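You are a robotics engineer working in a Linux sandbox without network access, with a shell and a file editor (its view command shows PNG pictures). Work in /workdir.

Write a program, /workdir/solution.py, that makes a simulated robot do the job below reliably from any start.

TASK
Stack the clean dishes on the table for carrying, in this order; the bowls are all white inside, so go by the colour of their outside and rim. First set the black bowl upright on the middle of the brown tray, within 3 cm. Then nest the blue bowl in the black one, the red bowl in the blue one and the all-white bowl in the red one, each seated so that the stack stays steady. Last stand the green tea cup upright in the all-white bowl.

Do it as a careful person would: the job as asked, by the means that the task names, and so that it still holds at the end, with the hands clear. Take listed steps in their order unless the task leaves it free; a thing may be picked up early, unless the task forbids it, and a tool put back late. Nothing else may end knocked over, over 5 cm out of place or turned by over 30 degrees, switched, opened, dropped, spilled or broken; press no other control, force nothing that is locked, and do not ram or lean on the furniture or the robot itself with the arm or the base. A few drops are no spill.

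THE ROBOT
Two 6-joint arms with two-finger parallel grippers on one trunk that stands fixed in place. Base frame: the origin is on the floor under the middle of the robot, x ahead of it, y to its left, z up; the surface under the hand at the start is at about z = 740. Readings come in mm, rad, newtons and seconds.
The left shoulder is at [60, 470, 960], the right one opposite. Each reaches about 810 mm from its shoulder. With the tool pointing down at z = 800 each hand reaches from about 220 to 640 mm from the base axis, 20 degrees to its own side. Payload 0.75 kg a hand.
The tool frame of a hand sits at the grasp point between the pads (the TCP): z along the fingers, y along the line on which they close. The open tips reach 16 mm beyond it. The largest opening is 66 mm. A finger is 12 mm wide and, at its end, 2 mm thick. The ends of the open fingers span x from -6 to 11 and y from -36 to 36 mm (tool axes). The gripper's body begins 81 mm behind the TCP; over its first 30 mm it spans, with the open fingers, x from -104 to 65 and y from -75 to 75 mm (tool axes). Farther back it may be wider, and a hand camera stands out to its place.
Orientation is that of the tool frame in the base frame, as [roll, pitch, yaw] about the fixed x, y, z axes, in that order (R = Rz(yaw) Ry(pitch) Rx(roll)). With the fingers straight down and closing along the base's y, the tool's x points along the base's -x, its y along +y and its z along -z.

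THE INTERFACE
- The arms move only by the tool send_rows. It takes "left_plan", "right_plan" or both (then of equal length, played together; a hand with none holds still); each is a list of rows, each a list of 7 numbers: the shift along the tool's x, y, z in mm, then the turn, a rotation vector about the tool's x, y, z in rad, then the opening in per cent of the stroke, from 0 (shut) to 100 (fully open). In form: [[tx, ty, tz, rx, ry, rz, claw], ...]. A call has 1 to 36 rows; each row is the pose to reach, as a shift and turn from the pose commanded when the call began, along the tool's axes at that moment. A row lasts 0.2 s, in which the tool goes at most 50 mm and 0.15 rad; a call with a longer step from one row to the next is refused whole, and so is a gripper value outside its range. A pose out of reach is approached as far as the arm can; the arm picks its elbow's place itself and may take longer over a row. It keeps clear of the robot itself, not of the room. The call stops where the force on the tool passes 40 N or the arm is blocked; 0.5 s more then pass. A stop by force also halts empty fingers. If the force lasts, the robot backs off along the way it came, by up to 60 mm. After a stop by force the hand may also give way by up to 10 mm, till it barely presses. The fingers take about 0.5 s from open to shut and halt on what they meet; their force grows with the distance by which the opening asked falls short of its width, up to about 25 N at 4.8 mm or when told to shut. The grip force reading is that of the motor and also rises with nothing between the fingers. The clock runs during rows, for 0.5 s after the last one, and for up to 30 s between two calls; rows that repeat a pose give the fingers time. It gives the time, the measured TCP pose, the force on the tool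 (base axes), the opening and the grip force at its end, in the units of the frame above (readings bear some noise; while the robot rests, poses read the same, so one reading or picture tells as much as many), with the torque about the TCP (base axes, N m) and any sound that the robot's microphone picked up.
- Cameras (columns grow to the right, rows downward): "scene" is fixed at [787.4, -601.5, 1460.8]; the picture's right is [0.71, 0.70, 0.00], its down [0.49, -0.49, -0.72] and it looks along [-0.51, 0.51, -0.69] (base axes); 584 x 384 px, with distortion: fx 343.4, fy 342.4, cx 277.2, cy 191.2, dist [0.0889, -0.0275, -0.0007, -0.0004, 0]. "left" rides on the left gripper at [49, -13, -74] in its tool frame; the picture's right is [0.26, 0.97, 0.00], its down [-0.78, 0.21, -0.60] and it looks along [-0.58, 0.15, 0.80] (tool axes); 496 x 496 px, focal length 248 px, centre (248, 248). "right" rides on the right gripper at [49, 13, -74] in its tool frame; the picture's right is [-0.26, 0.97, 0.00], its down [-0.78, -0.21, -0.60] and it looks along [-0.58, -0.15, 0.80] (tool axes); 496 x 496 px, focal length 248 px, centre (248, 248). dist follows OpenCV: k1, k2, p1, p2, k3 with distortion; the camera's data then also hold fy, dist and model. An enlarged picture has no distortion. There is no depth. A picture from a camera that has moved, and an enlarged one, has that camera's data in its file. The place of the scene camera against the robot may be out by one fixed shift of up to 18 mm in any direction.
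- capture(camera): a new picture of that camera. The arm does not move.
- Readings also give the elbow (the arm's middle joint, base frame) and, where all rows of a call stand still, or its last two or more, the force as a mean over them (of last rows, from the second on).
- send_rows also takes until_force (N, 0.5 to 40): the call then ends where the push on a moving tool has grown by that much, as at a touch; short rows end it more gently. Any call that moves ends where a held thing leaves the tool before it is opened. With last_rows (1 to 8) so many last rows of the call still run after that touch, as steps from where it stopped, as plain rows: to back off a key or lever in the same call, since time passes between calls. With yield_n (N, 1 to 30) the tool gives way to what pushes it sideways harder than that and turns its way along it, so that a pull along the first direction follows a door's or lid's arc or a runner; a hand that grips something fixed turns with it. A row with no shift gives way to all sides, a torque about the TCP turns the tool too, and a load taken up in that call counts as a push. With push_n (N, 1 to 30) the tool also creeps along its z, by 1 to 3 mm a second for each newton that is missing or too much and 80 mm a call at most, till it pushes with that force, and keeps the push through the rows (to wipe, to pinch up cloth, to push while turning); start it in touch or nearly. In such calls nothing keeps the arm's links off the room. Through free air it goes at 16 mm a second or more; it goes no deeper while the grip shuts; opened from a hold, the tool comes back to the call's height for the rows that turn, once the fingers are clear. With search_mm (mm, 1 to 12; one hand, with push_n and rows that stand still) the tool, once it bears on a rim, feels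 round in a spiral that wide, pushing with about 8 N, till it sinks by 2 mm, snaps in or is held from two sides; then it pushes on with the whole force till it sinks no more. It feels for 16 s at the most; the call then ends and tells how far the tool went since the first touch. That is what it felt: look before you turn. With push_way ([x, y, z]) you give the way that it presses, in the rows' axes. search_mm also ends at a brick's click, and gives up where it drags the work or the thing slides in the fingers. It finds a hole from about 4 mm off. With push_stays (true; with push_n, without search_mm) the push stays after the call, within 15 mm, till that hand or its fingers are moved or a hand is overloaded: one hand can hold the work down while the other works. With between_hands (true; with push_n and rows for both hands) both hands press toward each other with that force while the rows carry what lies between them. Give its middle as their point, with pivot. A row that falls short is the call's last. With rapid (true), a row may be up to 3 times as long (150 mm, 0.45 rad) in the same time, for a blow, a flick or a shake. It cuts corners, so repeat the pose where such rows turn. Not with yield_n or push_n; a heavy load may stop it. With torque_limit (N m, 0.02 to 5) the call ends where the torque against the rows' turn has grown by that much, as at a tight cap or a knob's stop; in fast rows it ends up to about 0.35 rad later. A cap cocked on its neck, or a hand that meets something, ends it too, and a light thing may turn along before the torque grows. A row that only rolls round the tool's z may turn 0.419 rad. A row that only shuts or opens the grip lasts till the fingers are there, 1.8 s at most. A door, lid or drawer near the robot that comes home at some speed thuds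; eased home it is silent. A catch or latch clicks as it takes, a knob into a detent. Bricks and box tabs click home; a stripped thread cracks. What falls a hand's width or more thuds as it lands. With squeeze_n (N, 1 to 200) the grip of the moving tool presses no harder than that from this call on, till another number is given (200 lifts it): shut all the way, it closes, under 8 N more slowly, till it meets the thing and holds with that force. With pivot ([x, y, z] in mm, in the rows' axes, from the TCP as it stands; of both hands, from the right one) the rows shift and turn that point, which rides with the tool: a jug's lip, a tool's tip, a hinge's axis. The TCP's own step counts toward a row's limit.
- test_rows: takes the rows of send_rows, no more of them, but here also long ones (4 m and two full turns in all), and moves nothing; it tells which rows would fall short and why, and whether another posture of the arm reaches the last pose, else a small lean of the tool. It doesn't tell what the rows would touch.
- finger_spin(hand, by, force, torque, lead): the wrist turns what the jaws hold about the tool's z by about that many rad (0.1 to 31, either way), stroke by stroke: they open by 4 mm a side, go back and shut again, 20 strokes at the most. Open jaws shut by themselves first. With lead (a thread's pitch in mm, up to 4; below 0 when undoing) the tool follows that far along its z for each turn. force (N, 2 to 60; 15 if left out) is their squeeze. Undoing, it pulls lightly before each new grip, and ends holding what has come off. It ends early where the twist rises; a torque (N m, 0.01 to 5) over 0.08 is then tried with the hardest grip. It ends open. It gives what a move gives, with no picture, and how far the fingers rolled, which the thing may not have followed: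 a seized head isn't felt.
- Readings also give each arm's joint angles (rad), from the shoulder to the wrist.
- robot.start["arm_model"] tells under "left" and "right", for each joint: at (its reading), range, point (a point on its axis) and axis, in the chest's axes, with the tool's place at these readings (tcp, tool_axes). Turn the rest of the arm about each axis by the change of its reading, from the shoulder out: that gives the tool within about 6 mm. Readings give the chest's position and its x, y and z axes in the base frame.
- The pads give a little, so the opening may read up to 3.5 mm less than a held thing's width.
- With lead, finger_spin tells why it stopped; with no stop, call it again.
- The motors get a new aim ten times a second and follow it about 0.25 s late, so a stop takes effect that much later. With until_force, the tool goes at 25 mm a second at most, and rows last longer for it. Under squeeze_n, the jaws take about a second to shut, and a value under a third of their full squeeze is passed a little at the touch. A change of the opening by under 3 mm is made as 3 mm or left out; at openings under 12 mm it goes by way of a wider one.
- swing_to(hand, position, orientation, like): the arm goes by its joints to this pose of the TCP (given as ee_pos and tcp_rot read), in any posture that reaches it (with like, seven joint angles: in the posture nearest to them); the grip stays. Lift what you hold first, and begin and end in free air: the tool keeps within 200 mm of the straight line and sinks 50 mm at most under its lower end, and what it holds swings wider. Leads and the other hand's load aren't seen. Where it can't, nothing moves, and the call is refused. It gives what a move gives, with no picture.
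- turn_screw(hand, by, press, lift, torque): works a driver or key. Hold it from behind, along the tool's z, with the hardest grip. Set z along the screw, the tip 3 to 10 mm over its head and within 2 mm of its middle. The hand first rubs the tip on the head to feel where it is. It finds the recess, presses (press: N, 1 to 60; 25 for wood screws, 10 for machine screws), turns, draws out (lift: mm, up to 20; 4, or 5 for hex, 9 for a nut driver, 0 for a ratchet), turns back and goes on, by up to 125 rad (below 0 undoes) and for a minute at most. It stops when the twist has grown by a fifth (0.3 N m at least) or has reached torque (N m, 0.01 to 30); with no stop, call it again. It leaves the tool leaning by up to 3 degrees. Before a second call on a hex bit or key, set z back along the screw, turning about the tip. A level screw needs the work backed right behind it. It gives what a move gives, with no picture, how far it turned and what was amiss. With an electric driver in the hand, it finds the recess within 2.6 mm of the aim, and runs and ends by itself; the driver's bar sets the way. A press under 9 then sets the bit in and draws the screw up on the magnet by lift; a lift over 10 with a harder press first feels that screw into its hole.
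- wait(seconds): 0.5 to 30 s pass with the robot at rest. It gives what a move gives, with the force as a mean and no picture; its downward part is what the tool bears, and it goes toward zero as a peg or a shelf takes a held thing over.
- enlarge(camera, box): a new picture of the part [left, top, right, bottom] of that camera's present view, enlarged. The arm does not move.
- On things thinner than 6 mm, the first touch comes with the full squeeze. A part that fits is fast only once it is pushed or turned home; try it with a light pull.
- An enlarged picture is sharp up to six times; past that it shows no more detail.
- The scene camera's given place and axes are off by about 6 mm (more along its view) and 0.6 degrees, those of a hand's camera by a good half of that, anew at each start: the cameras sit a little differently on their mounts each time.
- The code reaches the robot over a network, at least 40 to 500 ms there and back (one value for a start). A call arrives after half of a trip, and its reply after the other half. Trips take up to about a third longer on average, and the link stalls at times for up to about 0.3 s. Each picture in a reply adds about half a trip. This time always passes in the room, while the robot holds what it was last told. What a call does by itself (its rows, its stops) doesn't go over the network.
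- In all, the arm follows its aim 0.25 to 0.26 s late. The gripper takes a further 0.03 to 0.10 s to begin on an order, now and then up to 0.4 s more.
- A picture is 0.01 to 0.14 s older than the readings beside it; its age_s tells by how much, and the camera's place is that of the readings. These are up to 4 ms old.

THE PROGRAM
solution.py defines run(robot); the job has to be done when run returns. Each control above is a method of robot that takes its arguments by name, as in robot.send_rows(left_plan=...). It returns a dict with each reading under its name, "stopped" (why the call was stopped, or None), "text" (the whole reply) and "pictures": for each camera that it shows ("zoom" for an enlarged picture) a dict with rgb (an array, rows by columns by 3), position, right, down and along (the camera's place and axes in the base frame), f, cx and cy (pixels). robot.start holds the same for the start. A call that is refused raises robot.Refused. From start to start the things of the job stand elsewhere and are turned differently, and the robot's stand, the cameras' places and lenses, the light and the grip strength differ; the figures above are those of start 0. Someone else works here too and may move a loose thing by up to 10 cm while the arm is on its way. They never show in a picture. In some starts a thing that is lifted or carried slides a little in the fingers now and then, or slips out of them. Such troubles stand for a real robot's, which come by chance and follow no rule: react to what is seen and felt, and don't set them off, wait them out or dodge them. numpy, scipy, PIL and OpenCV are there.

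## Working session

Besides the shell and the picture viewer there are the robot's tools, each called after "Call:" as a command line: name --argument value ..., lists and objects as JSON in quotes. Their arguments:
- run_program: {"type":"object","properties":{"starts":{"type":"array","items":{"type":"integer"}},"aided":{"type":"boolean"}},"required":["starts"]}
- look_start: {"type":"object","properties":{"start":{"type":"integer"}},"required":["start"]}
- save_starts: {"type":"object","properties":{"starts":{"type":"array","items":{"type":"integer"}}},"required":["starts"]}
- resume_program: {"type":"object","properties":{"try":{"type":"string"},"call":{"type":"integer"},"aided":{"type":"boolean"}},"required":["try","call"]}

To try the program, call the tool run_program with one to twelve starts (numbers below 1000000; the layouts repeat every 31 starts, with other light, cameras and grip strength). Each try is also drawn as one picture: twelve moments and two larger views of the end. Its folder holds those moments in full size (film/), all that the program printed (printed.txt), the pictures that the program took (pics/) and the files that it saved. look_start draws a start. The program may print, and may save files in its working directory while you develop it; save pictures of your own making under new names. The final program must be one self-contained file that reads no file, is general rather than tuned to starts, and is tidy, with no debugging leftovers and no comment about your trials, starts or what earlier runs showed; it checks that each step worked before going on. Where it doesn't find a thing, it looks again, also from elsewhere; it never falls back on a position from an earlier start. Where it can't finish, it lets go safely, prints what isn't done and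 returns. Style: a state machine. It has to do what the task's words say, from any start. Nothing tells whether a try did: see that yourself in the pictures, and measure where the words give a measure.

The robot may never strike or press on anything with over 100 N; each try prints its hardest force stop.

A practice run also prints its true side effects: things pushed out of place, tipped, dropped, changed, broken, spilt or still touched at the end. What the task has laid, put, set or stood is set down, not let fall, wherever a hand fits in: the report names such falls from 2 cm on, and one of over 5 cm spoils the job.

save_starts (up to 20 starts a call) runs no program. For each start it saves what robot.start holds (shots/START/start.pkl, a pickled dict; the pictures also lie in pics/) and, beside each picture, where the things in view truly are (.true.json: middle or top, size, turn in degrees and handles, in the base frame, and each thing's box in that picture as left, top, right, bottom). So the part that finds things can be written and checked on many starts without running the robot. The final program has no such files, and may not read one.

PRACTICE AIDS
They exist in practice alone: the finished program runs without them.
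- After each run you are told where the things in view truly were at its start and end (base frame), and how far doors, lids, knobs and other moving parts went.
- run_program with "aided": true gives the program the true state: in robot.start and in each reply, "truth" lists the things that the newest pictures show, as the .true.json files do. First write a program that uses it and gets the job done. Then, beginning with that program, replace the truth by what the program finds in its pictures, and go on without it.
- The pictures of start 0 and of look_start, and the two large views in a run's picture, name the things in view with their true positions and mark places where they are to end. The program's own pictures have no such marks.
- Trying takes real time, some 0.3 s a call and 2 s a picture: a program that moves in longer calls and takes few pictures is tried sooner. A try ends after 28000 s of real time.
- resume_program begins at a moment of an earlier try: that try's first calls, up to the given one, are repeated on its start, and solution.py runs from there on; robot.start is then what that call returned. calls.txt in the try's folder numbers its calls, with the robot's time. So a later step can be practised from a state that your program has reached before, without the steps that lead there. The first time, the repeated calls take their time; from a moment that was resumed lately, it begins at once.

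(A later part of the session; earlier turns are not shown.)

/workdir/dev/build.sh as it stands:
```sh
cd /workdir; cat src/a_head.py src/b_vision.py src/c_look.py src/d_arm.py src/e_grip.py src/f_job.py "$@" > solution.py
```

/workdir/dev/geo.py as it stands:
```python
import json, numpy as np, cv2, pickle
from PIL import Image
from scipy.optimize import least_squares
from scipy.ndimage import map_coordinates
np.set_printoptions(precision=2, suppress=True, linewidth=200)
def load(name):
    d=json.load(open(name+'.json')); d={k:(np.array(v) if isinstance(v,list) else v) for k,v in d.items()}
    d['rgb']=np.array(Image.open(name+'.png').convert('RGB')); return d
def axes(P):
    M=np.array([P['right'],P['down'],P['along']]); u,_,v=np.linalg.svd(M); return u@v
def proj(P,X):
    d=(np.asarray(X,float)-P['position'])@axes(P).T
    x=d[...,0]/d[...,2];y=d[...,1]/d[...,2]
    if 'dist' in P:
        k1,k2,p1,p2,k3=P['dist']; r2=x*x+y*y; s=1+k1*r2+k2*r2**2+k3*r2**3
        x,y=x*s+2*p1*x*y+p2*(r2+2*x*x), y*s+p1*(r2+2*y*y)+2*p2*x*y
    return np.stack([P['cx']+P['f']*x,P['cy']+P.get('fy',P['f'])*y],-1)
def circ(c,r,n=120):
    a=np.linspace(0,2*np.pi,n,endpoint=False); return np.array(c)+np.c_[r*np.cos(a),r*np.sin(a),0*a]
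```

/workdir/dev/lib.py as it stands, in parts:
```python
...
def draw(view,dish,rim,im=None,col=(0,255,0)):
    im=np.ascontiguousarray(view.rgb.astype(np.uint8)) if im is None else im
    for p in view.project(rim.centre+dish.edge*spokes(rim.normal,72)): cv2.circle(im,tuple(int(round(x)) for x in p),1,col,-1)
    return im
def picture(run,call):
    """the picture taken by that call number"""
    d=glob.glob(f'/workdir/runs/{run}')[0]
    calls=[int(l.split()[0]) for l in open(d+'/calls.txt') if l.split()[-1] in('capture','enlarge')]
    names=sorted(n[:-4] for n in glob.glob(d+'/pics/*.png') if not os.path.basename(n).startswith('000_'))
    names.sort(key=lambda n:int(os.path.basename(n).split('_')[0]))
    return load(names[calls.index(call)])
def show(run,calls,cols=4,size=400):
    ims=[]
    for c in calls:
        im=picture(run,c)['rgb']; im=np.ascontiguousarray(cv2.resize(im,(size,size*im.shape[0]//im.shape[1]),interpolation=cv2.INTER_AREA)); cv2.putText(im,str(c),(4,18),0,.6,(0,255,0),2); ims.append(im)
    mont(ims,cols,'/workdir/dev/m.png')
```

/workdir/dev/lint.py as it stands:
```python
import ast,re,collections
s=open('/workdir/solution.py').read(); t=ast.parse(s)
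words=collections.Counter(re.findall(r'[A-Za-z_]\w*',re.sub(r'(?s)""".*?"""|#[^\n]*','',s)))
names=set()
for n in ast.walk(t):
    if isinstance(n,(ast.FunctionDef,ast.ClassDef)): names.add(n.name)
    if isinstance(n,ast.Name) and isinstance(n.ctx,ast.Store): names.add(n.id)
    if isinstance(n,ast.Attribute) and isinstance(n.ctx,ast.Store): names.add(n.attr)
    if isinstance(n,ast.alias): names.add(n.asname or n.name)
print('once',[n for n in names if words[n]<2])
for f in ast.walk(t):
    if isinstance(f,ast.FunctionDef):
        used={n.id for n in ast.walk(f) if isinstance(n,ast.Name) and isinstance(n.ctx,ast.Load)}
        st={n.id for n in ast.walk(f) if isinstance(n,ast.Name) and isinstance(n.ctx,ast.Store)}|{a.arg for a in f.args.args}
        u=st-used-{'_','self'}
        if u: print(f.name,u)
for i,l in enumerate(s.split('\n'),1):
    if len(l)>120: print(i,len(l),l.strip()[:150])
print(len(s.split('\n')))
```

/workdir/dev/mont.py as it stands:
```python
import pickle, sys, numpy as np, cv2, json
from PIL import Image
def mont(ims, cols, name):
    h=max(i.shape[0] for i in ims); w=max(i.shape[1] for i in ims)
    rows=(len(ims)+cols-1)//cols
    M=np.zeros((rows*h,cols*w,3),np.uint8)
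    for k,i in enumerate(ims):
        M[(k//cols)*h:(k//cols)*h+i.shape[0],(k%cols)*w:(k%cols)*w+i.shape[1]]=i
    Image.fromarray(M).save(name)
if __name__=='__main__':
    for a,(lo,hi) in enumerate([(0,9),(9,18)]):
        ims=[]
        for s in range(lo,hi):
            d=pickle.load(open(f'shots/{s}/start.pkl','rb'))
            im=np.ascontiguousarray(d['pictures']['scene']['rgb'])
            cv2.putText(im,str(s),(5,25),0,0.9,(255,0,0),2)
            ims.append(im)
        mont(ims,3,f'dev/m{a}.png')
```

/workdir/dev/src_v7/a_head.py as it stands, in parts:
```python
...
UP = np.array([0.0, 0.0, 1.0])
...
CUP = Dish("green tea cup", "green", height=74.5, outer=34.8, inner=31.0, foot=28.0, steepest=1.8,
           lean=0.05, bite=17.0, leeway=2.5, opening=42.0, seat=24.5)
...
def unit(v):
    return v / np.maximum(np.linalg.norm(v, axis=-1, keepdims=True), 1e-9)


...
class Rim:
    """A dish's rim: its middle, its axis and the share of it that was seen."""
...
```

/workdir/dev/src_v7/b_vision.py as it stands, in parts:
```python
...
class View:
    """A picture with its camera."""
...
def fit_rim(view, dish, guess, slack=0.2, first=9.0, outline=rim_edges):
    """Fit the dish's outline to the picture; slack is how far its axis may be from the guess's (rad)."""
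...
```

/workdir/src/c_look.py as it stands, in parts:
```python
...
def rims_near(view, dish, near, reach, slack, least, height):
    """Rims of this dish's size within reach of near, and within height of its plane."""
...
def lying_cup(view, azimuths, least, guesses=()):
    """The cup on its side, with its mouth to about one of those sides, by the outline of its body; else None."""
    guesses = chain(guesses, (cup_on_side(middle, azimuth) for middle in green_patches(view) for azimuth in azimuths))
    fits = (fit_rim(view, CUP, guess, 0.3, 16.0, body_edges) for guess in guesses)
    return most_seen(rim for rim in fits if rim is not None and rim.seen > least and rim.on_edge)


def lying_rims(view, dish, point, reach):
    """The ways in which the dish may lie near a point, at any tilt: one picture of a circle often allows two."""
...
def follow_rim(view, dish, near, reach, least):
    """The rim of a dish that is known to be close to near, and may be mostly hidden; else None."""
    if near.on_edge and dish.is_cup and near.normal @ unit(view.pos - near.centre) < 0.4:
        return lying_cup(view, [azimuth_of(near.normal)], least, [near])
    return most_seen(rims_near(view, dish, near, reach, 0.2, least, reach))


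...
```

View /workdir/runs/040_start256/film.png

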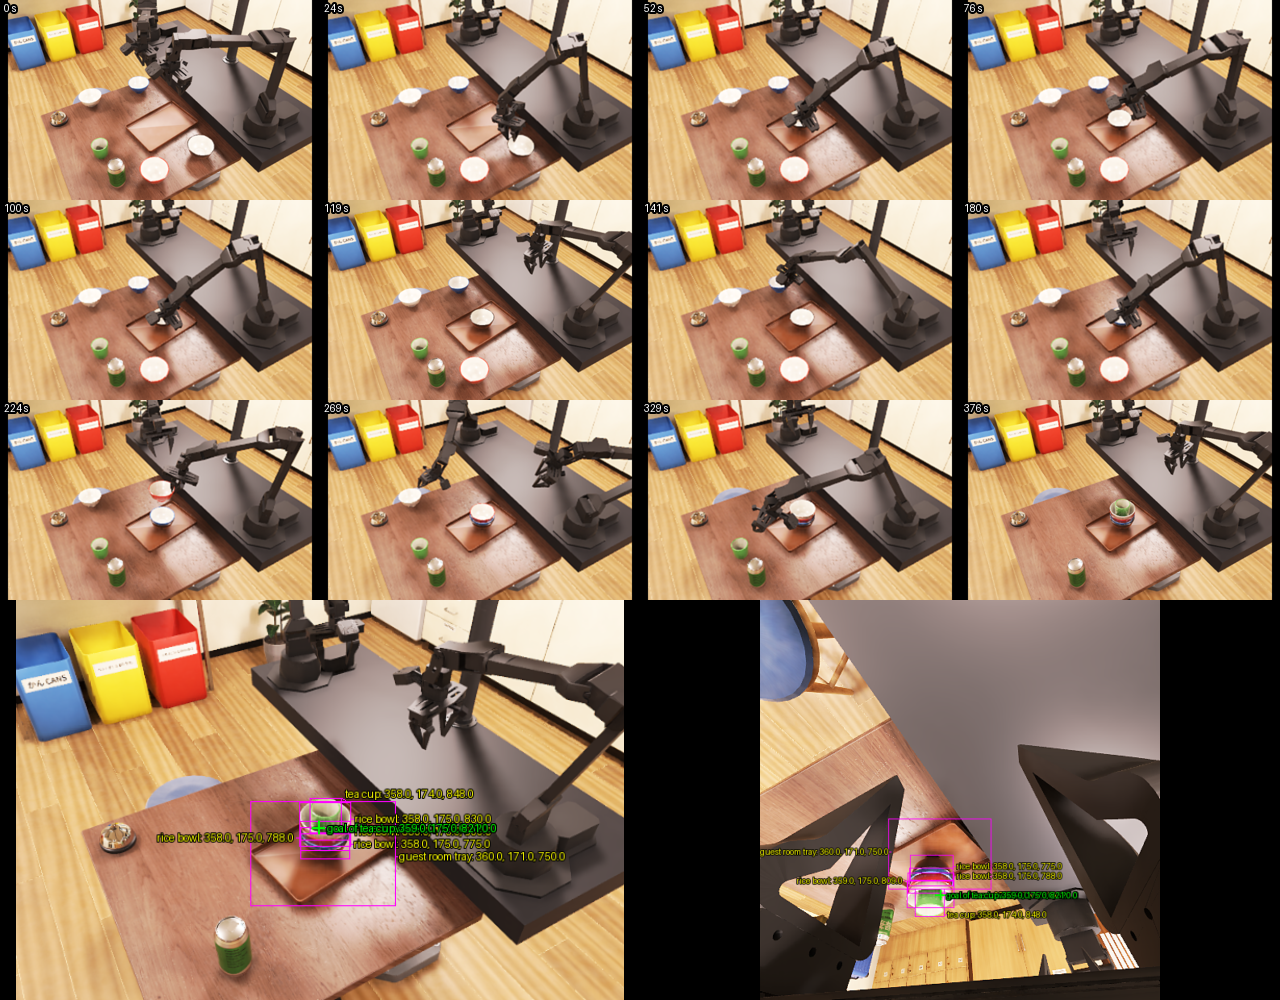

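```bash
cd /workdir && cp -r src dev/src_v8 && sh dev/build.sh && python dev/lint.py; python -c "import solution; print(solution.run)"; grep -n -i -E "open\(|truth|print\(|pickle|start [0-9]|trial|debug|TODO" solution.py; awk 'length>120' solution.py | wc -l; wc -l solution.py; md5sum solution.py; rm -rf __pycache__
```

```text
once ['__matmul__']
body_edges {'dish'}
view {'picture'}
pose {'dish'}
1800
<function run at 0x7f4181c17ce0>
1792:            print(f"Not done, as {self.failure}: " + ", ".join(dish.name for dish in missing) + " not stacked.")
1794:            print("Done: the four bowls are nested on the tray and the cup stands in the top one.")
0
1799 solution.py
5eae41ca3ad5c7e31bcb62489ddb9880  solution.py
```

Call:
run_program --starts '[20,21,22,23,24,25,26,27,28,29,30]'

```text
start 20: the program ran to its end; ended at 683 s after 470 calls; force stops 0; side effects: cup green tipped; picture: runs/041_start20/film.png
truly, at the start (base frame, mm): rice bowl middle [319.0, 333.0, 771.0], turned 92.0 degrees; guest room tray middle [371.0, 85.0, 750.0], turned -86.0 degrees; rice bowl middle [284.0, -173.0, 771.0], turned -152.0 degrees; rice bowl middle [559.0, 333.0, 771.0], turned 147.0 degrees; rice bowl middle [518.0, -189.0, 771.0], turned 92.0 degrees; tea cup middle [572.0, 95.0, 778.0], turned -88.0 degrees; drink can middle [720.0, 300.0, 801.0], turned -60.0 degrees
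truly, at the end (base frame, mm): rice bowl middle [369.0, 82.0, 775.0], turned -18.0 degrees; guest room tray middle [371.0, 86.0, 750.0], turned -87.0 degrees; rice bowl middle [369.0, 82.0, 796.0], turned 41.0 degrees; rice bowl middle [369.0, 82.0, 809.0], turned 77.0 degrees; rice bowl middle [369.0, 82.0, 823.0], turned 149.0 degrees; tea cup middle [499.0, 87.0, 779.0], turned -86.0 degrees
Not done, as the green tea cup can't go straight to its place: green tea cup not stacked.

start 21: the program ran to its end; ended at 359 s after 259 calls; force stops 1, the hardest at 46 N; side effects: none; picture: runs/041_start21/film.png
truly, at the start (base frame, mm): rice bowl middle [363.0, 301.0, 771.0], turned 176.0 degrees; guest room tray middle [407.0, 0.0, 750.0], turned -90.0 degrees; rice bowl middle [362.0, -282.0, 771.0], turned 177.0 degrees; rice bowl middle [530.0, 253.0, 771.0], turned -22.0 degrees; rice bowl middle [520.0, -274.0, 771.0], turned -160.0 degrees; tea cup middle [570.0, 0.0, 778.0], turned 167.0 degrees
truly, at the end (base frame, mm): rice bowl middle [375.0, 4.0, 775.0], turned 70.0 degrees; guest room tray middle [372.0, 6.0, 750.0], turned -82.0 degrees; rice bowl middle [375.0, 4.0, 794.0], turned -102.0 degrees; rice bowl middle [375.0, 4.0, 807.0], turned -66.0 degrees; rice bowl middle [375.0, 4.0, 821.0], turned -102.0 degrees; tea cup middle [376.0, 5.0, 839.0], turned -160.0 degrees
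Done: the four bowls are nested on the tray and the cup stands in the top one.

start 22: the program ran to its end; ended at 289 s after 198 calls; force stops 0; side effects: none; picture: runs/041_start22/film.png
truly, at the start (base frame, mm): rice bowl middle [344.0, 250.0, 771.0], turned -163.0 degrees; guest room tray middle [350.0, -11.0, 750.0], turned -90.0 degrees; rice bowl middle [343.0, -313.0, 771.0], turned 11.0 degrees; rice bowl middle [548.0, 145.0, 771.0], turned 93.0 degrees; rice bowl middle [540.0, -209.0, 771.0], turned -11.0 degrees; tea cup middle [574.0, -52.0, 778.0], turned 142.0 degrees; drink can middle [670.0, 150.0, 801.0], turned -60.0 degrees
truly, at the end (base frame, mm): rice bowl middle [352.0, -14.0, 775.0], turned 104.0 degrees; guest room tray middle [350.0, -11.0, 750.0], turned -90.0 degrees; rice bowl middle [352.0, -14.0, 796.0], turned 121.0 degrees; rice bowl middle [352.0, -14.0, 818.0], turned 67.0 degrees; rice bowl middle [352.0, -14.0, 839.0], turned 42.0 degrees; tea cup middle [350.0, -14.0, 857.0], turned -141.0 degrees
Done: the four bowls are nested on the tray and the cup stands in the top one.

start 23: the program ran to its end; ended at 334 s after 233 calls; force stops 0; side effects: none; picture: runs/041_start23/film.png
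truly, at the start (base frame, mm): rice bowl middle [275.0, 306.0, 771.0], turned 161.0 degrees; guest room tray middle [299.0, 50.0, 750.0], turned -90.0 degrees; rice bowl middle [296.0, -211.0, 771.0], turned 177.0 degrees; rice bowl middle [516.0, 299.0, 771.0], turned 113.0 degrees; rice bowl middle [506.0, -180.0, 771.0], turned 172.0 degrees; tea cup middle [623.0, 64.0, 778.0], turned -75.0 degrees; desk bell middle [699.0, -210.0, 771.0], turned -90.0 degrees
truly, at the end (base frame, mm): rice bowl middle [300.0, 48.0, 775.0], turned -112.0 degrees; guest room tray middle [299.0, 49.0, 750.0], turned -90.0 degrees; rice bowl middle [301.0, 48.0, 795.0], turned 130.0 degrees; rice bowl middle [300.0, 48.0, 809.0], turned 130.0 degrees; rice bowl middle [300.0, 48.0, 822.0], turned -122.0 degrees; tea cup middle [301.0, 48.0, 840.0], turned -158.0 degrees
Done: the four bowls are nested on the tray and the cup stands in the top one.

start 24: the program ran to its end; ended at 413 s after 241 calls; force stops 0; side effects: none; picture: runs/041_start24/film.png
truly, at the start (base frame, mm): rice bowl middle [301.0, 361.0, 771.0], turned 49.0 degrees; guest room tray middle [344.0, 72.0, 750.0], turned -180.0 degrees; rice bowl middle [336.0, -128.0, 771.0], turned 96.0 degrees; rice bowl middle [540.0, 371.0, 771.0], turned 79.0 degrees; rice bowl middle [595.0, -109.0, 771.0], turned 68.0 degrees; tea cup middle [584.0, 154.0, 778.0], turned 132.0 degrees; drink can middle [720.0, 300.0, 801.0], turned -60.0 degrees
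truly, at the end (base frame, mm): rice bowl middle [354.0, 65.0, 775.0], turned -70.0 degrees; guest room tray middle [345.0, 70.0, 750.0], turned -180.0 degrees; rice bowl middle [354.0, 66.0, 793.0], turned 152.0 degrees; rice bowl middle [354.0, 66.0, 815.0], turned -8.0 degrees; rice bowl middle [354.0, 65.0, 837.0], turned 84.0 degrees; tea cup middle [353.0, 64.0, 855.0], turned 80.0 degrees
Done: the four bowls are nested on the tray and the cup stands in the top one.

start 25: the program ran to its end; ended at 471 s after 300 calls; force stops 0; side effects: none; picture: runs/041_start25/film.png
truly, at the start (base frame, mm): rice bowl middle [313.0, 231.0, 771.0], turned 78.0 degrees; guest room tray middle [295.0, -40.0, 750.0], turned 88.0 degrees; rice bowl middle [284.0, -338.0, 771.0], turned -60.0 degrees; rice bowl middle [530.0, 189.0, 771.0], turned -116.0 degrees; rice bowl middle [499.0, -210.0, 771.0], turned 81.0 degrees; tea cup middle [654.0, -105.0, 778.0], turned 114.0 degrees
truly, at the end (base frame, mm): rice bowl middle [301.0, -45.0, 775.0], turned 151.0 degrees; guest room tray middle [295.0, -40.0, 750.0], turned 88.0 degrees; rice bowl middle [301.0, -45.0, 788.0], turned 79.0 degrees; rice bowl middle [301.0, -45.0, 810.0], turned -118.0 degrees; rice bowl middle [302.0, -45.0, 831.0], turned 148.0 degrees; tea cup middle [300.0, -44.0, 849.0], turned 35.0 degrees
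Done: the four bowls are nested on the tray and the cup stands in the top one.

start 26: the program ran to its end; ended at 359 s after 198 calls; force stops 0; side effects: none; picture: runs/041_start26/film.png
truly, at the start (base frame, mm): rice bowl middle [324.0, 100.0, 771.0], turned 0.0 degrees; guest room tray middle [317.0, -141.0, 750.0], turned -90.0 degrees; rice bowl middle [303.0, -431.0, 771.0], turned 159.0 degrees; rice bowl middle [601.0, 108.0, 771.0], turned 0.0 degrees; rice bowl middle [565.0, -446.0, 771.0], turned 92.0 degrees; tea cup middle [673.0, -186.0, 778.0], turned 117.0 degrees; drink can middle [720.0, 0.0, 801.0], turned -60.0 degrees
truly, at the end (base frame, mm): rice bowl middle [320.0, -143.0, 775.0], turned -107.0 degrees; guest room tray middle [317.0, -141.0, 750.0], turned -90.0 degrees; rice bowl middle [320.0, -143.0, 788.0], turned -35.0 degrees; rice bowl middle [320.0, -143.0, 801.0], turned -35.0 degrees; rice bowl middle [320.0, -142.0, 815.0], turned -143.0 degrees; tea cup middle [321.0, -142.0, 833.0], turned -158.0 degrees
Done: the four bowls are nested on the tray and the cup stands in the top one.

start 27: the program ran to its end; ended at 264 s after 201 calls; force stops 0; side effects: none; picture: runs/041_start27/film.png
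truly, at the start (base frame, mm): rice bowl middle [324.0, 195.0, 771.0], turned -76.0 degrees; guest room tray middle [320.0, -52.0, 750.0], turned -98.0 degrees; rice bowl middle [334.0, -368.0, 771.0], turned 6.0 degrees; rice bowl middle [521.0, 103.0, 771.0], turned 97.0 degrees; rice bowl middle [519.0, -319.0, 771.0], turned 161.0 degrees; tea cup middle [560.0, -147.0, 778.0], turned 12.0 degrees; drink can middle [720.0, 100.0, 801.0], turned -60.0 degrees
truly, at the end (base frame, mm): rice bowl middle [323.0, -54.0, 775.0], turned -42.0 degrees; guest room tray middle [320.0, -52.0, 750.0], turned -98.0 degrees; rice bowl middle [323.0, -54.0, 788.0], turned 138.0 degrees; rice bowl middle [323.0, -54.0, 801.0], turned 66.0 degrees; rice bowl middle [324.0, -54.0, 822.0], turned -102.0 degrees; tea cup middle [324.0, -53.0, 840.0], turned 35.0 degrees
Done: the four bowls are nested on the tray and the cup stands in the top one.

start 28: the program ran to its end; ended at 352 s after 233 calls; force stops 0; side effects: none; picture: runs/041_start28/film.png
truly, at the start (base frame, mm): rice bowl middle [310.0, 406.0, 771.0], turned -56.0 degrees; guest room tray middle [374.0, 150.0, 750.0], turned 11.0 degrees; rice bowl middle [380.0, -151.0, 771.0], turned 6.0 degrees; rice bowl middle [540.0, 444.0, 771.0], turned -68.0 degrees; rice bowl middle [600.0, -74.0, 771.0], turned -75.0 degrees; tea cup middle [675.0, 224.0, 778.0], turned 38.0 degrees
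truly, at the end (base frame, mm): rice bowl middle [379.0, 143.0, 775.0], turned 151.0 degrees; guest room tray middle [375.0, 149.0, 750.0], turned 11.0 degrees; rice bowl middle [379.0, 143.0, 788.0], turned 79.0 degrees; rice bowl middle [379.0, 143.0, 801.0], turned -173.0 degrees; rice bowl middle [380.0, 143.0, 822.0], turned -41.0 degrees; tea cup middle [379.0, 142.0, 840.0], turned -47.0 degrees
Done: the four bowls are nested on the tray and the cup stands in the top one.

start 29: the program ran to its end; ended at 388 s after 207 calls; force stops 0; side effects: none; picture: runs/041_start29/film.png
truly, at the start (base frame, mm): rice bowl middle [256.0, 313.0, 771.0], turned 3.0 degrees; guest room tray middle [393.0, 32.0, 750.0], turned -18.0 degrees; rice bowl middle [256.0, -203.0, 771.0], turned -23.0 degrees; rice bowl middle [486.0, 322.0, 771.0], turned -40.0 degrees; rice bowl middle [541.0, -243.0, 771.0], turned 7.0 degrees; tea cup middle [639.0, 117.0, 778.0], turned -164.0 degrees
truly, at the end (base frame, mm): rice bowl middle [398.0, 27.0, 775.0], turned 109.0 degrees; guest room tray middle [393.0, 31.0, 750.0], turned -18.0 degrees; rice bowl middle [398.0, 27.0, 788.0], turned -107.0 degrees; rice bowl middle [398.0, 27.0, 801.0], turned -143.0 degrees; rice bowl middle [398.0, 27.0, 815.0], turned 1.0 degrees; tea cup middle [398.0, 25.0, 833.0], turned 82.0 degrees
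Done: the four bowls are nested on the tray and the cup stands in the top one.

start 30: the program ran to its end; ended at 264 s after 201 calls; force stops 0; side effects: none; picture: runs/041_start30/film.png
truly, at the start (base frame, mm): rice bowl middle [280.0, 196.0, 771.0], turned 108.0 degrees; guest room tray middle [327.0, -45.0, 750.0], turned -90.0 degrees; rice bowl middle [311.0, -328.0, 771.0], turned -156.0 degrees; rice bowl middle [497.0, 185.0, 771.0], turned -172.0 degrees; rice bowl middle [618.0, -324.0, 771.0], turned 171.0 degrees; tea cup middle [616.0, -82.0, 778.0], turned -167.0 degrees; drink can middle [720.0, 100.0, 801.0], turned -60.0 degrees
truly, at the end (base frame, mm): rice bowl middle [333.0, -51.0, 775.0], turned 161.0 degrees; guest room tray middle [327.0, -45.0, 750.0], turned -90.0 degrees; rice bowl middle [333.0, -51.0, 796.0], turned -33.0 degrees; rice bowl middle [333.0, -51.0, 816.0], turned 137.0 degrees; rice bowl middle [333.0, -51.0, 837.0], turned -141.0 degrees; tea cup middle [332.0, -50.0, 855.0], turned -88.0 degrees
Done: the four bowls are nested on the tray and the cup stands in the top one.
```

View /workdir/runs/041_start20/film.png

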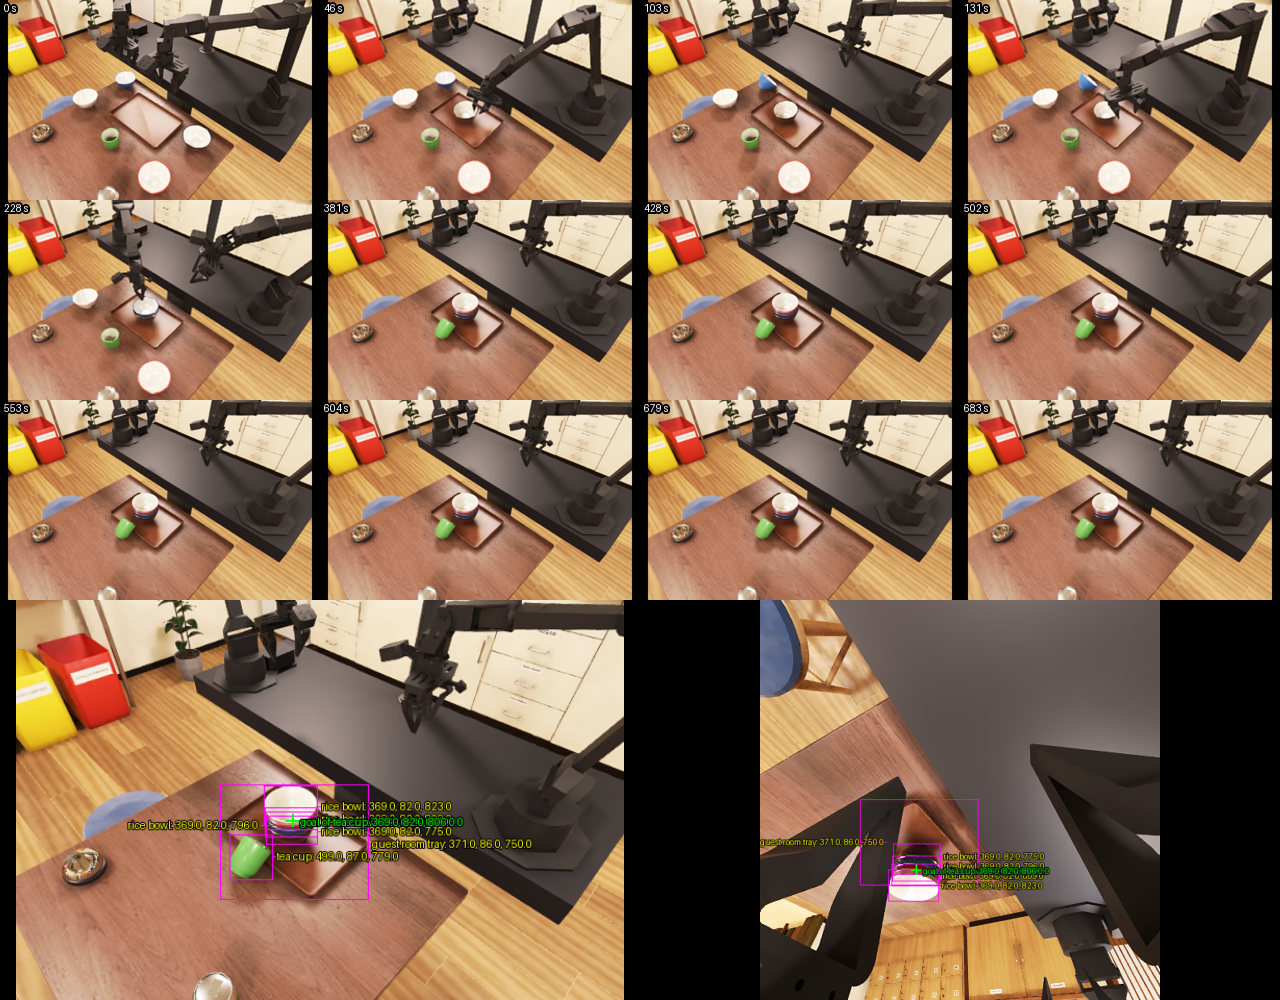

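View /workdir/runs/041_start21/film.png

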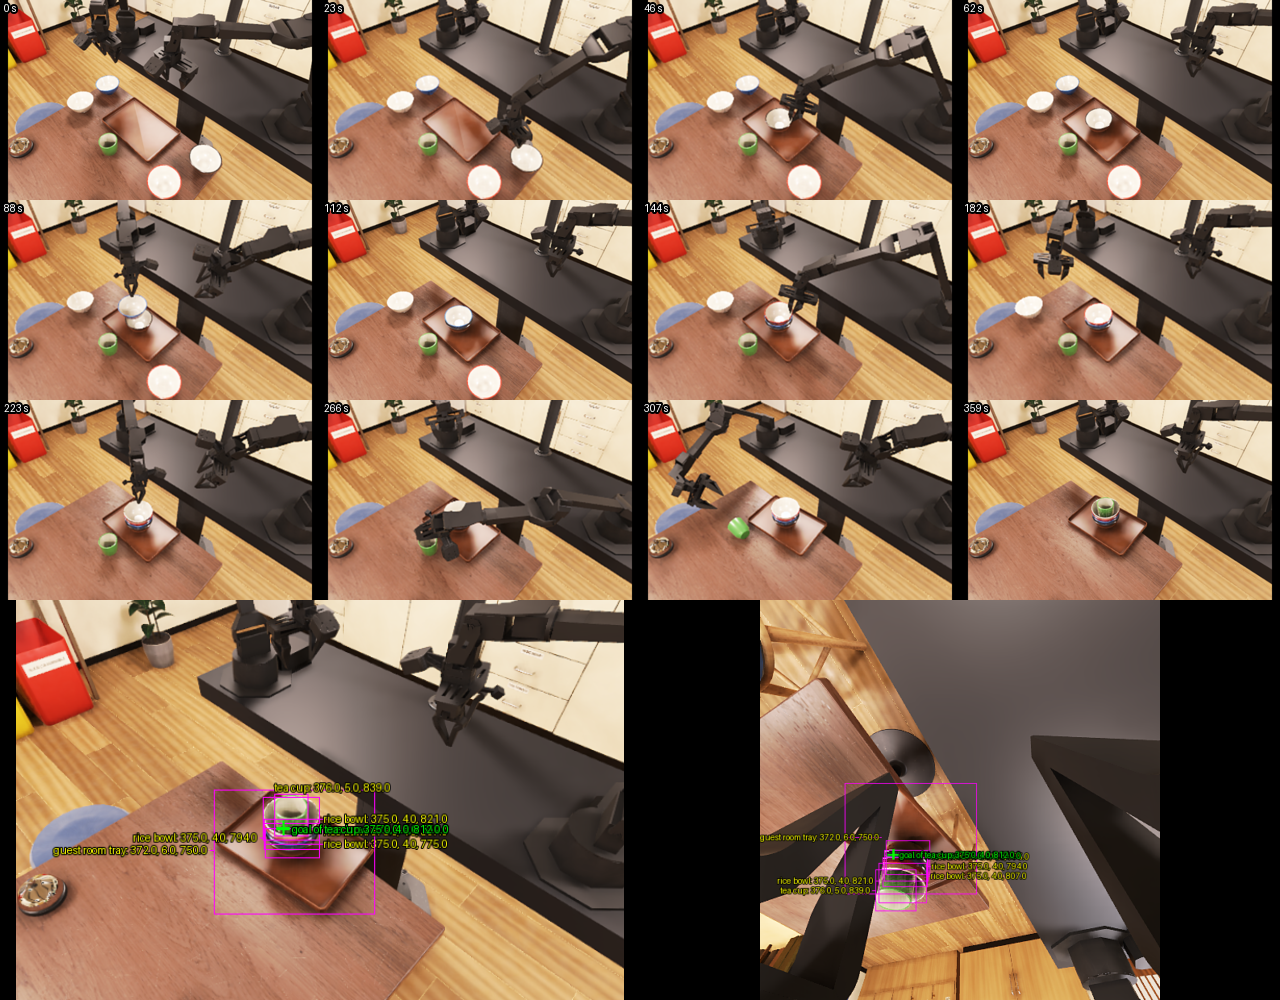

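```bash
cd /workdir/runs && for s in 20 21 22 23 24 25 26 27 28 29 30; do echo == $s; awk 'NF>4' 041_start$s/calls.txt | cut -c1-200; done; ls 041_start20
```

```text
== 20
== 21
== 22
== 23
== 24
== 25
== 26
== 27
== 28
== 29
== 30
calls.txt
film
film.png
pics
printed.txt
solution.py
```

```bash
cd /workdir/runs && for s in 20 21; do echo == $s; awk '{printf "%s:%s%s ",$1,int($2),substr($4,1,1)}' 041_start$s/calls.txt | tr ' ' '\n' | awk -F: -v a=$([ $s = 20 ] && echo 215 || echo 170) '$1>=a && $1<a+110' | tr '\n' ' '; echo; done; cat ../dev/res.py
```

```text
== 20
215:310s 216:312s 217:312c 218:317s 219:317c 220:318e 221:318e 222:320s 223:320e 224:322s 225:322e 226:323s 227:325s 228:326s 229:327s 230:327e 231:330s 232:332s 233:334s 234:338s 235:338e 236:341s 237:341c 238:342e 239:343e 240:343e 241:347s 242:347c 243:348e 244:352s 245:352c 246:355s 247:355c 248:357s 249:357c 250:359s 251:361s 252:361c 253:363s 254:366s 255:368s 256:371s 257:375s 258:375c 259:376e 260:377e 261:377e 262:378e 263:378e 264:379e 265:379e 266:380e 267:380e 268:380c 269:381e 270:391s 271:391c 272:394s 273:396s 274:401s 275:401c 276:402e 277:403e 278:403e 279:404e 280:404e 281:405e 282:405e 283:406e 284:406e 285:406c 286:407e 287:417s 288:417c 289:420s 290:422s 291:427s 292:427c 293:428e 294:429e 295:429e 296:430e 297:430e 298:430e 299:431e 300:431e 301:432c 302:432e 303:442s 304:442c 305:445s 306:447s 307:452s 308:452c 309:453e 310:453e 311:454e 312:454e 313:455e 314:455e 315:456e 316:456e 317:457e 318:457c 319:457e 320:467s 321:467c 322:470s 323:472s 324:477s 
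== 21
170:220s 171:221s 172:222s 173:223s 174:223e 175:225s 176:227s 177:229s 178:233s 179:233e 180:237s 181:237c 182:238e 183:238e 184:239e 185:244s 186:244c 187:244e 188:251s 189:252c 190:255s 191:256c 192:257s 193:257c 194:260s 195:260c 196:263s 197:263c 198:266s 199:266c 200:268s 201:268c 202:269s 203:269c 204:270s 205:273s 206:277s 207:280s 208:287s 209:287c 210:288e 211:289e 212:289e 213:289e 214:290e 215:290e 216:291e 217:291c 218:291e 219:294s 220:299s 221:299c 222:299e 223:304s 224:307s 225:307c 226:309s 227:309c 228:311s 229:311c 230:312s 231:312c 232:314s 233:317s 234:317c 235:325s 236:329s 237:329c 238:329e 239:329e 240:332s 241:332e 242:334s 243:334e 244:335s 245:336s 246:337s 247:338s 248:340s 249:341s 250:341e 251:343s 252:345s 253:347s 254:353s 255:353e 256:357s 257:357c 258:358e 259:358e 
RESUME=(187,182,7.1,[339.,-139,847],3)
```

```bash
cd /workdir/dev && cat > t57.py <<'E'
from lib import *
show('041_start20',[245,247,249,252,258,269,271,275],4,420); os.rename('m.png','m0.png')
show('041_start21',[181,189,191,193,195,197,199,201,203,209,218,225],4,420); os.rename('m.png','m1.png')
E
python t57.py
```

```text
(no output)
```

View /workdir/dev/m0.png

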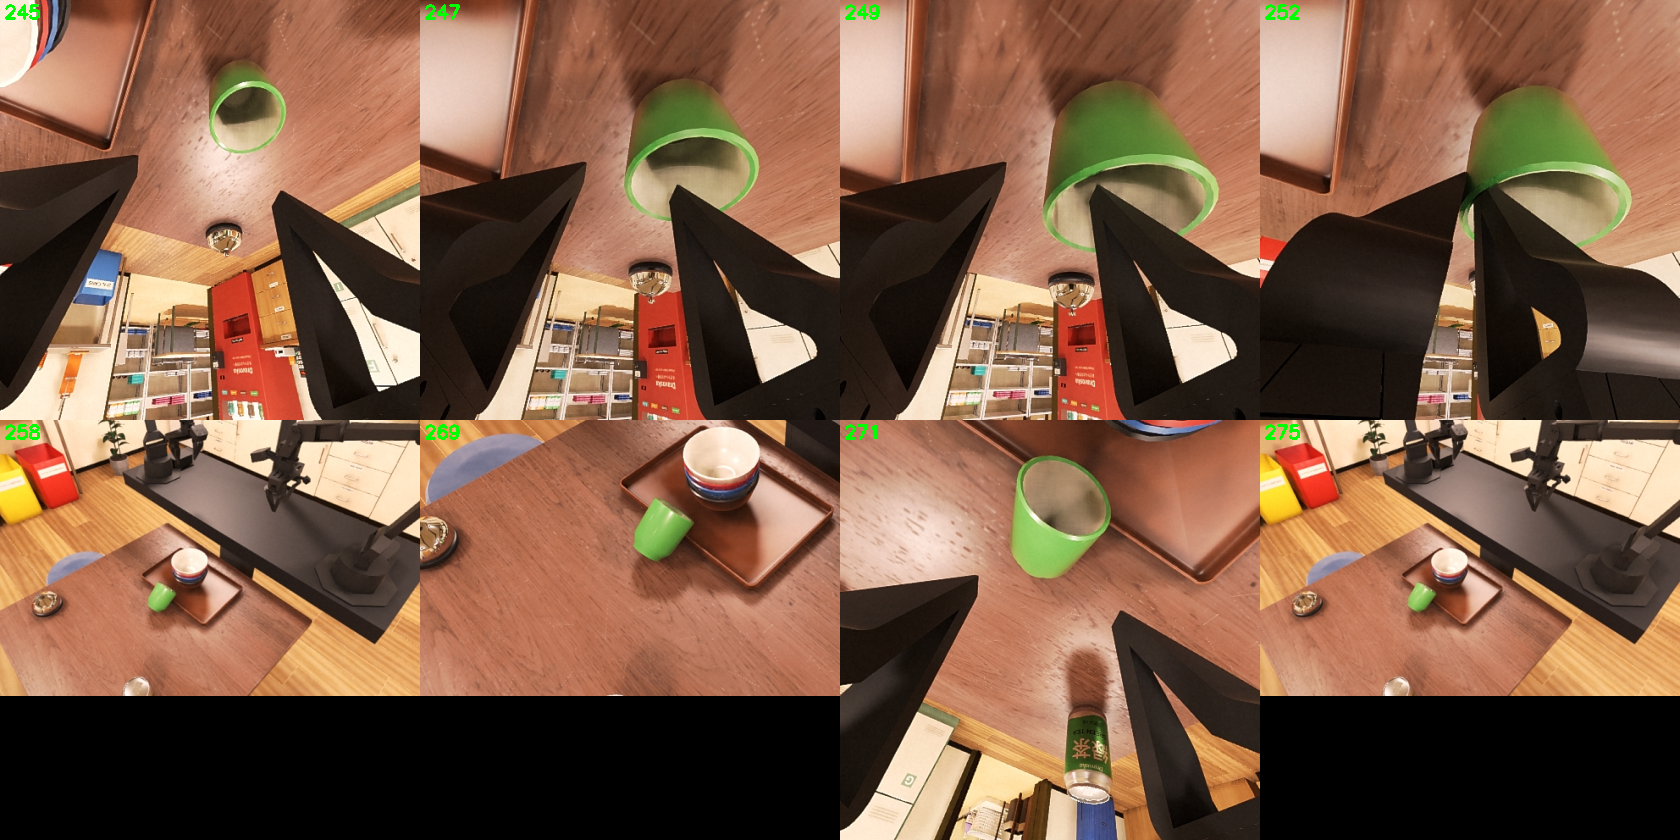

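View /workdir/dev/m1.png

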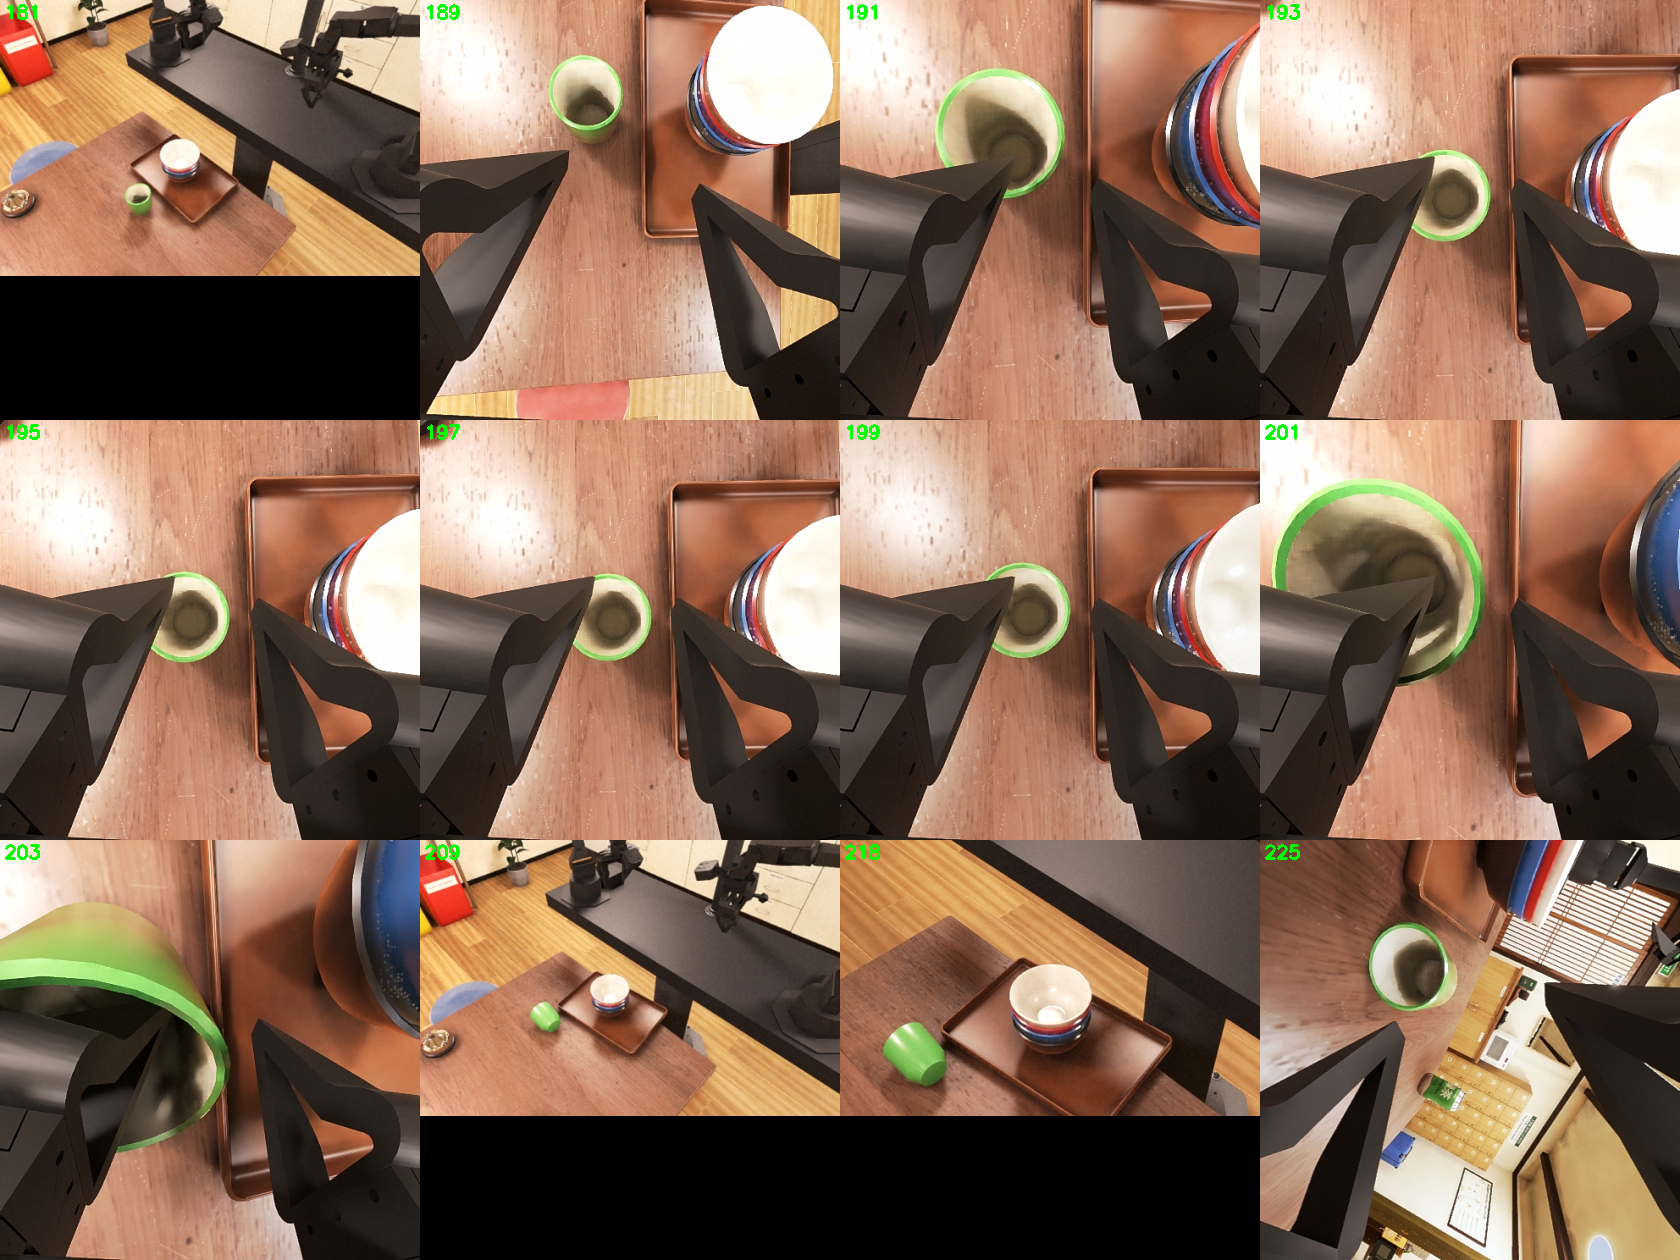

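```bash
cd /workdir/dev && cat > t58.py <<'E'
from lib import *
true=Rim(np.array([570.,0,815]),UP); src=true; ims=[]
for call in (189,191,193,195,197,199,201,203):
    v=View(picture('041_start21',call))
    reach,least=(45,.45) if call==189 else (15,.33)
    r=follow_rim(v,CUP,src,reach,least); good=follow_rim(v,CUP,true,45,.3)
    print(call,'cam',v.pos,'fit',r and (r.centre,r.normal,round(r.seen,2)),'| wide',good and (good.centre,good.normal,round(good.seen,2)))
    src=r or src
    ims.append(draw(v,CUP,src,col=(255,0,0)))
mont(ims,4,'m.png')
E
python t58.py
```

```text
189 cam [ 543.   100.  1011.3] fit (array([568.27,   0.78, 801.01]), array([-0.01, -0.04,  1.  ]), 0.97) | wide (array([568.27,   0.78, 801.01]), array([-0.01, -0.04,  1.  ]), 0.97)
191 cam [548.8  29.8 924.1] fit (array([566.31,  -1.77, 803.68]), array([-0.01, -0.03,  1.  ]), 0.79) | wide (array([566.3 ,  -1.78, 803.71]), array([-0.01, -0.03,  1.  ]), 0.79)
193 cam [548.3   6.9 965.3] fit (array([567.7 ,  -2.2 , 804.86]), array([-0.07, -0.04,  1.  ]), 0.69) | wide (array([567.7 ,  -2.19, 804.84]), array([-0.07, -0.04,  1.  ]), 0.69)
195 cam [547.1   6.7 967.1] fit (array([567.88,  -1.96, 804.9 ]), array([-0.  , -0.03,  1.  ]), 0.67) | wide (array([567.88,  -1.94, 804.87]), array([-0.  , -0.03,  1.  ]), 0.67)
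197 cam [547.5   7.1 973.2] fit (array([567.68,  -1.9 , 804.7 ]), array([-0.01, -0.04,  1.  ]), 0.72) | wide (array([567.68,  -1.91, 804.67]), array([-0.02, -0.04,  1.  ]), 0.72)
199 cam [548.8   9.2 959.8] fit (array([567.34,  -1.91, 804.81]), array([-0.02, -0.04,  1.  ]), 0.74) | wide (array([567.35,  -1.89, 804.75]), array([-0.02, -0.03,  1.  ]), 0.74)
201 cam [543.7  16.7 883.1] fit (array([566.59,  12.73, 807.86]), array([0.  , 0.17, 0.98]), 0.71) | wide (array([566.6 ,  12.72, 807.86]), array([0.  , 0.17, 0.99]), 0.71)
203 cam [528.6  34.  859.6] fit None | wide None
```

```bash
cd /workdir/dev && cat > t59.py <<'E'
from lib import *
v=View(picture('041_start20',269)); P=np.array([520.,90,815])
R=lying_rims(v,CUP,P,140); print([(r.centre,r.normal,r.seen) for r in R])
c=lying_cup(v,np.arange(8)*np.pi/4,.65); print(c)
w=View(picture('041_start20',271)); e=R[0]
print('facing',e.normal@unit(w.pos-e.centre),w.pos)
print(follow_rim(w,CUP,e,45,.45))
print([(r.centre,r.normal,r.seen) for r in rims_near(w,CUP,e,45,.2,.3,80)])
print([(r.centre,r.normal,r.seen) for r in lying_rims(w,CUP,e.centre,100)])
for sl in (.2,.3,.5): print(sl,fit_rim(w,CUP,e,sl,16.,body_edges), fit_rim(w,CUP,e,sl,16.))
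E
python t59.py
```

```text
[(array([451.69,  56.11, 774.8 ]), array([-0.95, -0.31,  0.05]), 0.0)]
Rim(centre=array([454.39,  59.68, 786.9 ]), normal=array([-0.93, -0.31,  0.19]), seen=0.7291666666666666)
facing -0.058406440785174006 [462.1  97.3 982.8]
None
[]
[(array([472.44,  79.97, 810.83]), array([0.74, 0.18, 0.65]), 0.9305555555555556), (array([467.08,  79.17, 810.82]), array([-0.8 , -0.05,  0.6 ]), 0.9444444444444444)]
0.2 Rim(centre=array([469.61,  62.5 , 760.23]), normal=array([-0.73, -0.44, -0.53]), seen=0.5347222222222222) None
0.3 Rim(centre=array([469.4 ,  62.54, 760.69]), normal=array([-0.73, -0.44, -0.52]), seen=0.5347222222222222) None
0.5 Rim(centre=array([469.79,  62.39, 759.85]), normal=array([-0.72, -0.44, -0.53]), seen=0.5416666666666666) None
```

Call:
save_starts --starts '[20,21,22,23,24,25,26,27,28,29,30]'

```text
shots/20: start.pkl, pics/000_scene.true.json, pics/000_right.true.json, pics/000_left.true.json
shots/21: start.pkl, pics/000_scene.true.json, pics/000_right.true.json, pics/000_left.true.json
shots/22: start.pkl, pics/000_scene.true.json, pics/000_right.true.json, pics/000_left.true.json
shots/23: start.pkl, pics/000_scene.true.json, pics/000_right.true.json, pics/000_left.true.json
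shots/24: start.pkl, pics/000_scene.true.json, pics/000_right.true.json, pics/000_left.true.json
shots/25: start.pkl, pics/000_scene.true.json, pics/000_right.true.json, pics/000_left.true.json
shots/26: start.pkl, pics/000_scene.true.json, pics/000_right.true.json, pics/000_left.true.json
shots/27: start.pkl, pics/000_scene.true.json, pics/000_right.true.json, pics/000_left.true.json
shots/28: start.pkl, pics/000_scene.true.json, pics/000_right.true.json, pics/000_left.true.json
shots/29: start.pkl, pics/000_scene.true.json, pics/000_right.true.json, pics/000_left.true.json
shots/30: start.pkl, pics/000_scene.true.json, pics/000_right.true.json, pics/000_left.true.json
```

```bash
cd /workdir && cp solution.py dev/clean_v8.py && echo "RESUME=(21,180,0,[410.,0,851],4)" > dev/res.py && sh dev/build.sh dev/trace.py dev/res.py
```

```text
(no output)
```

Call:
resume_program --try "041_start21" --call 180 --aided true

```text
start 21: the program ran to its end; ended at 726 s after 309 calls; force stops 0; side effects: none; picture: runs/043_start21/film.png
truly, at the start (base frame, mm): rice bowl middle [363.0, 301.0, 771.0], turned 176.0 degrees; guest room tray middle [407.0, 0.0, 750.0], turned -90.0 degrees; rice bowl middle [362.0, -282.0, 771.0], turned 177.0 degrees; rice bowl middle [530.0, 253.0, 771.0], turned -22.0 degrees; rice bowl middle [520.0, -274.0, 771.0], turned -160.0 degrees; tea cup middle [570.0, 0.0, 778.0], turned 167.0 degrees
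truly, at the end (base frame, mm): rice bowl middle [410.0, -2.0, 775.0], turned 63.0 degrees; guest room tray middle [407.0, 0.0, 750.0], turned -90.0 degrees; rice bowl middle [410.0, -2.0, 794.0], turned -109.0 degrees; rice bowl middle [410.0, -2.0, 807.0], turned -73.0 degrees; rice bowl middle [410.0, -2.0, 821.0], turned -109.0 degrees; tea cup middle [408.0, -2.0, 839.0], turned 166.0 degrees
setback @203 green: the fingers don't get round the green tea cup's rim
setback @218 green: the green tea cup isn't where it was seen
setback @231 green: the green tea cup isn't where it was seen
setback @244 green: the green tea cup isn't where it was seen
setback @259 green: the green tea cup isn't where it was seen
setback @273 green: the green tea cup isn't where it was seen
setback @290 green: the green tea cup isn't where it was seen
setback @303 green: the green tea cup isn't where it was seen
setback @316 green: a move was stopped (the other arm is in the way)
setback @328 green: the green tea cup isn't where it was seen
setback @340 green: the green tea cup isn't where it was seen
setback @352 green: the green tea cup isn't where it was seen
setback @363 green: the green tea cup isn't where it was seen
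setback @381 green: the green tea cup isn't where it was seen
setback @394 green: the green tea cup isn't where it was seen
setback @406 green: the green tea cup isn't where it was seen
setback @418 green: a move was stopped (the other arm is in the way)
setback @424 green: a move was stopped (the other arm is in the way)
setback @429 green: a move was stopped (the other arm is in the way)
setback @434 green: a move was stopped (the other arm is in the way)
setback @439 green: a move was stopped (the other arm is in the way)
setback @444 green: a move was stopped (the other arm is in the way)
Done: the four bowls are nested on the tray and the cup stands in the top one.
```

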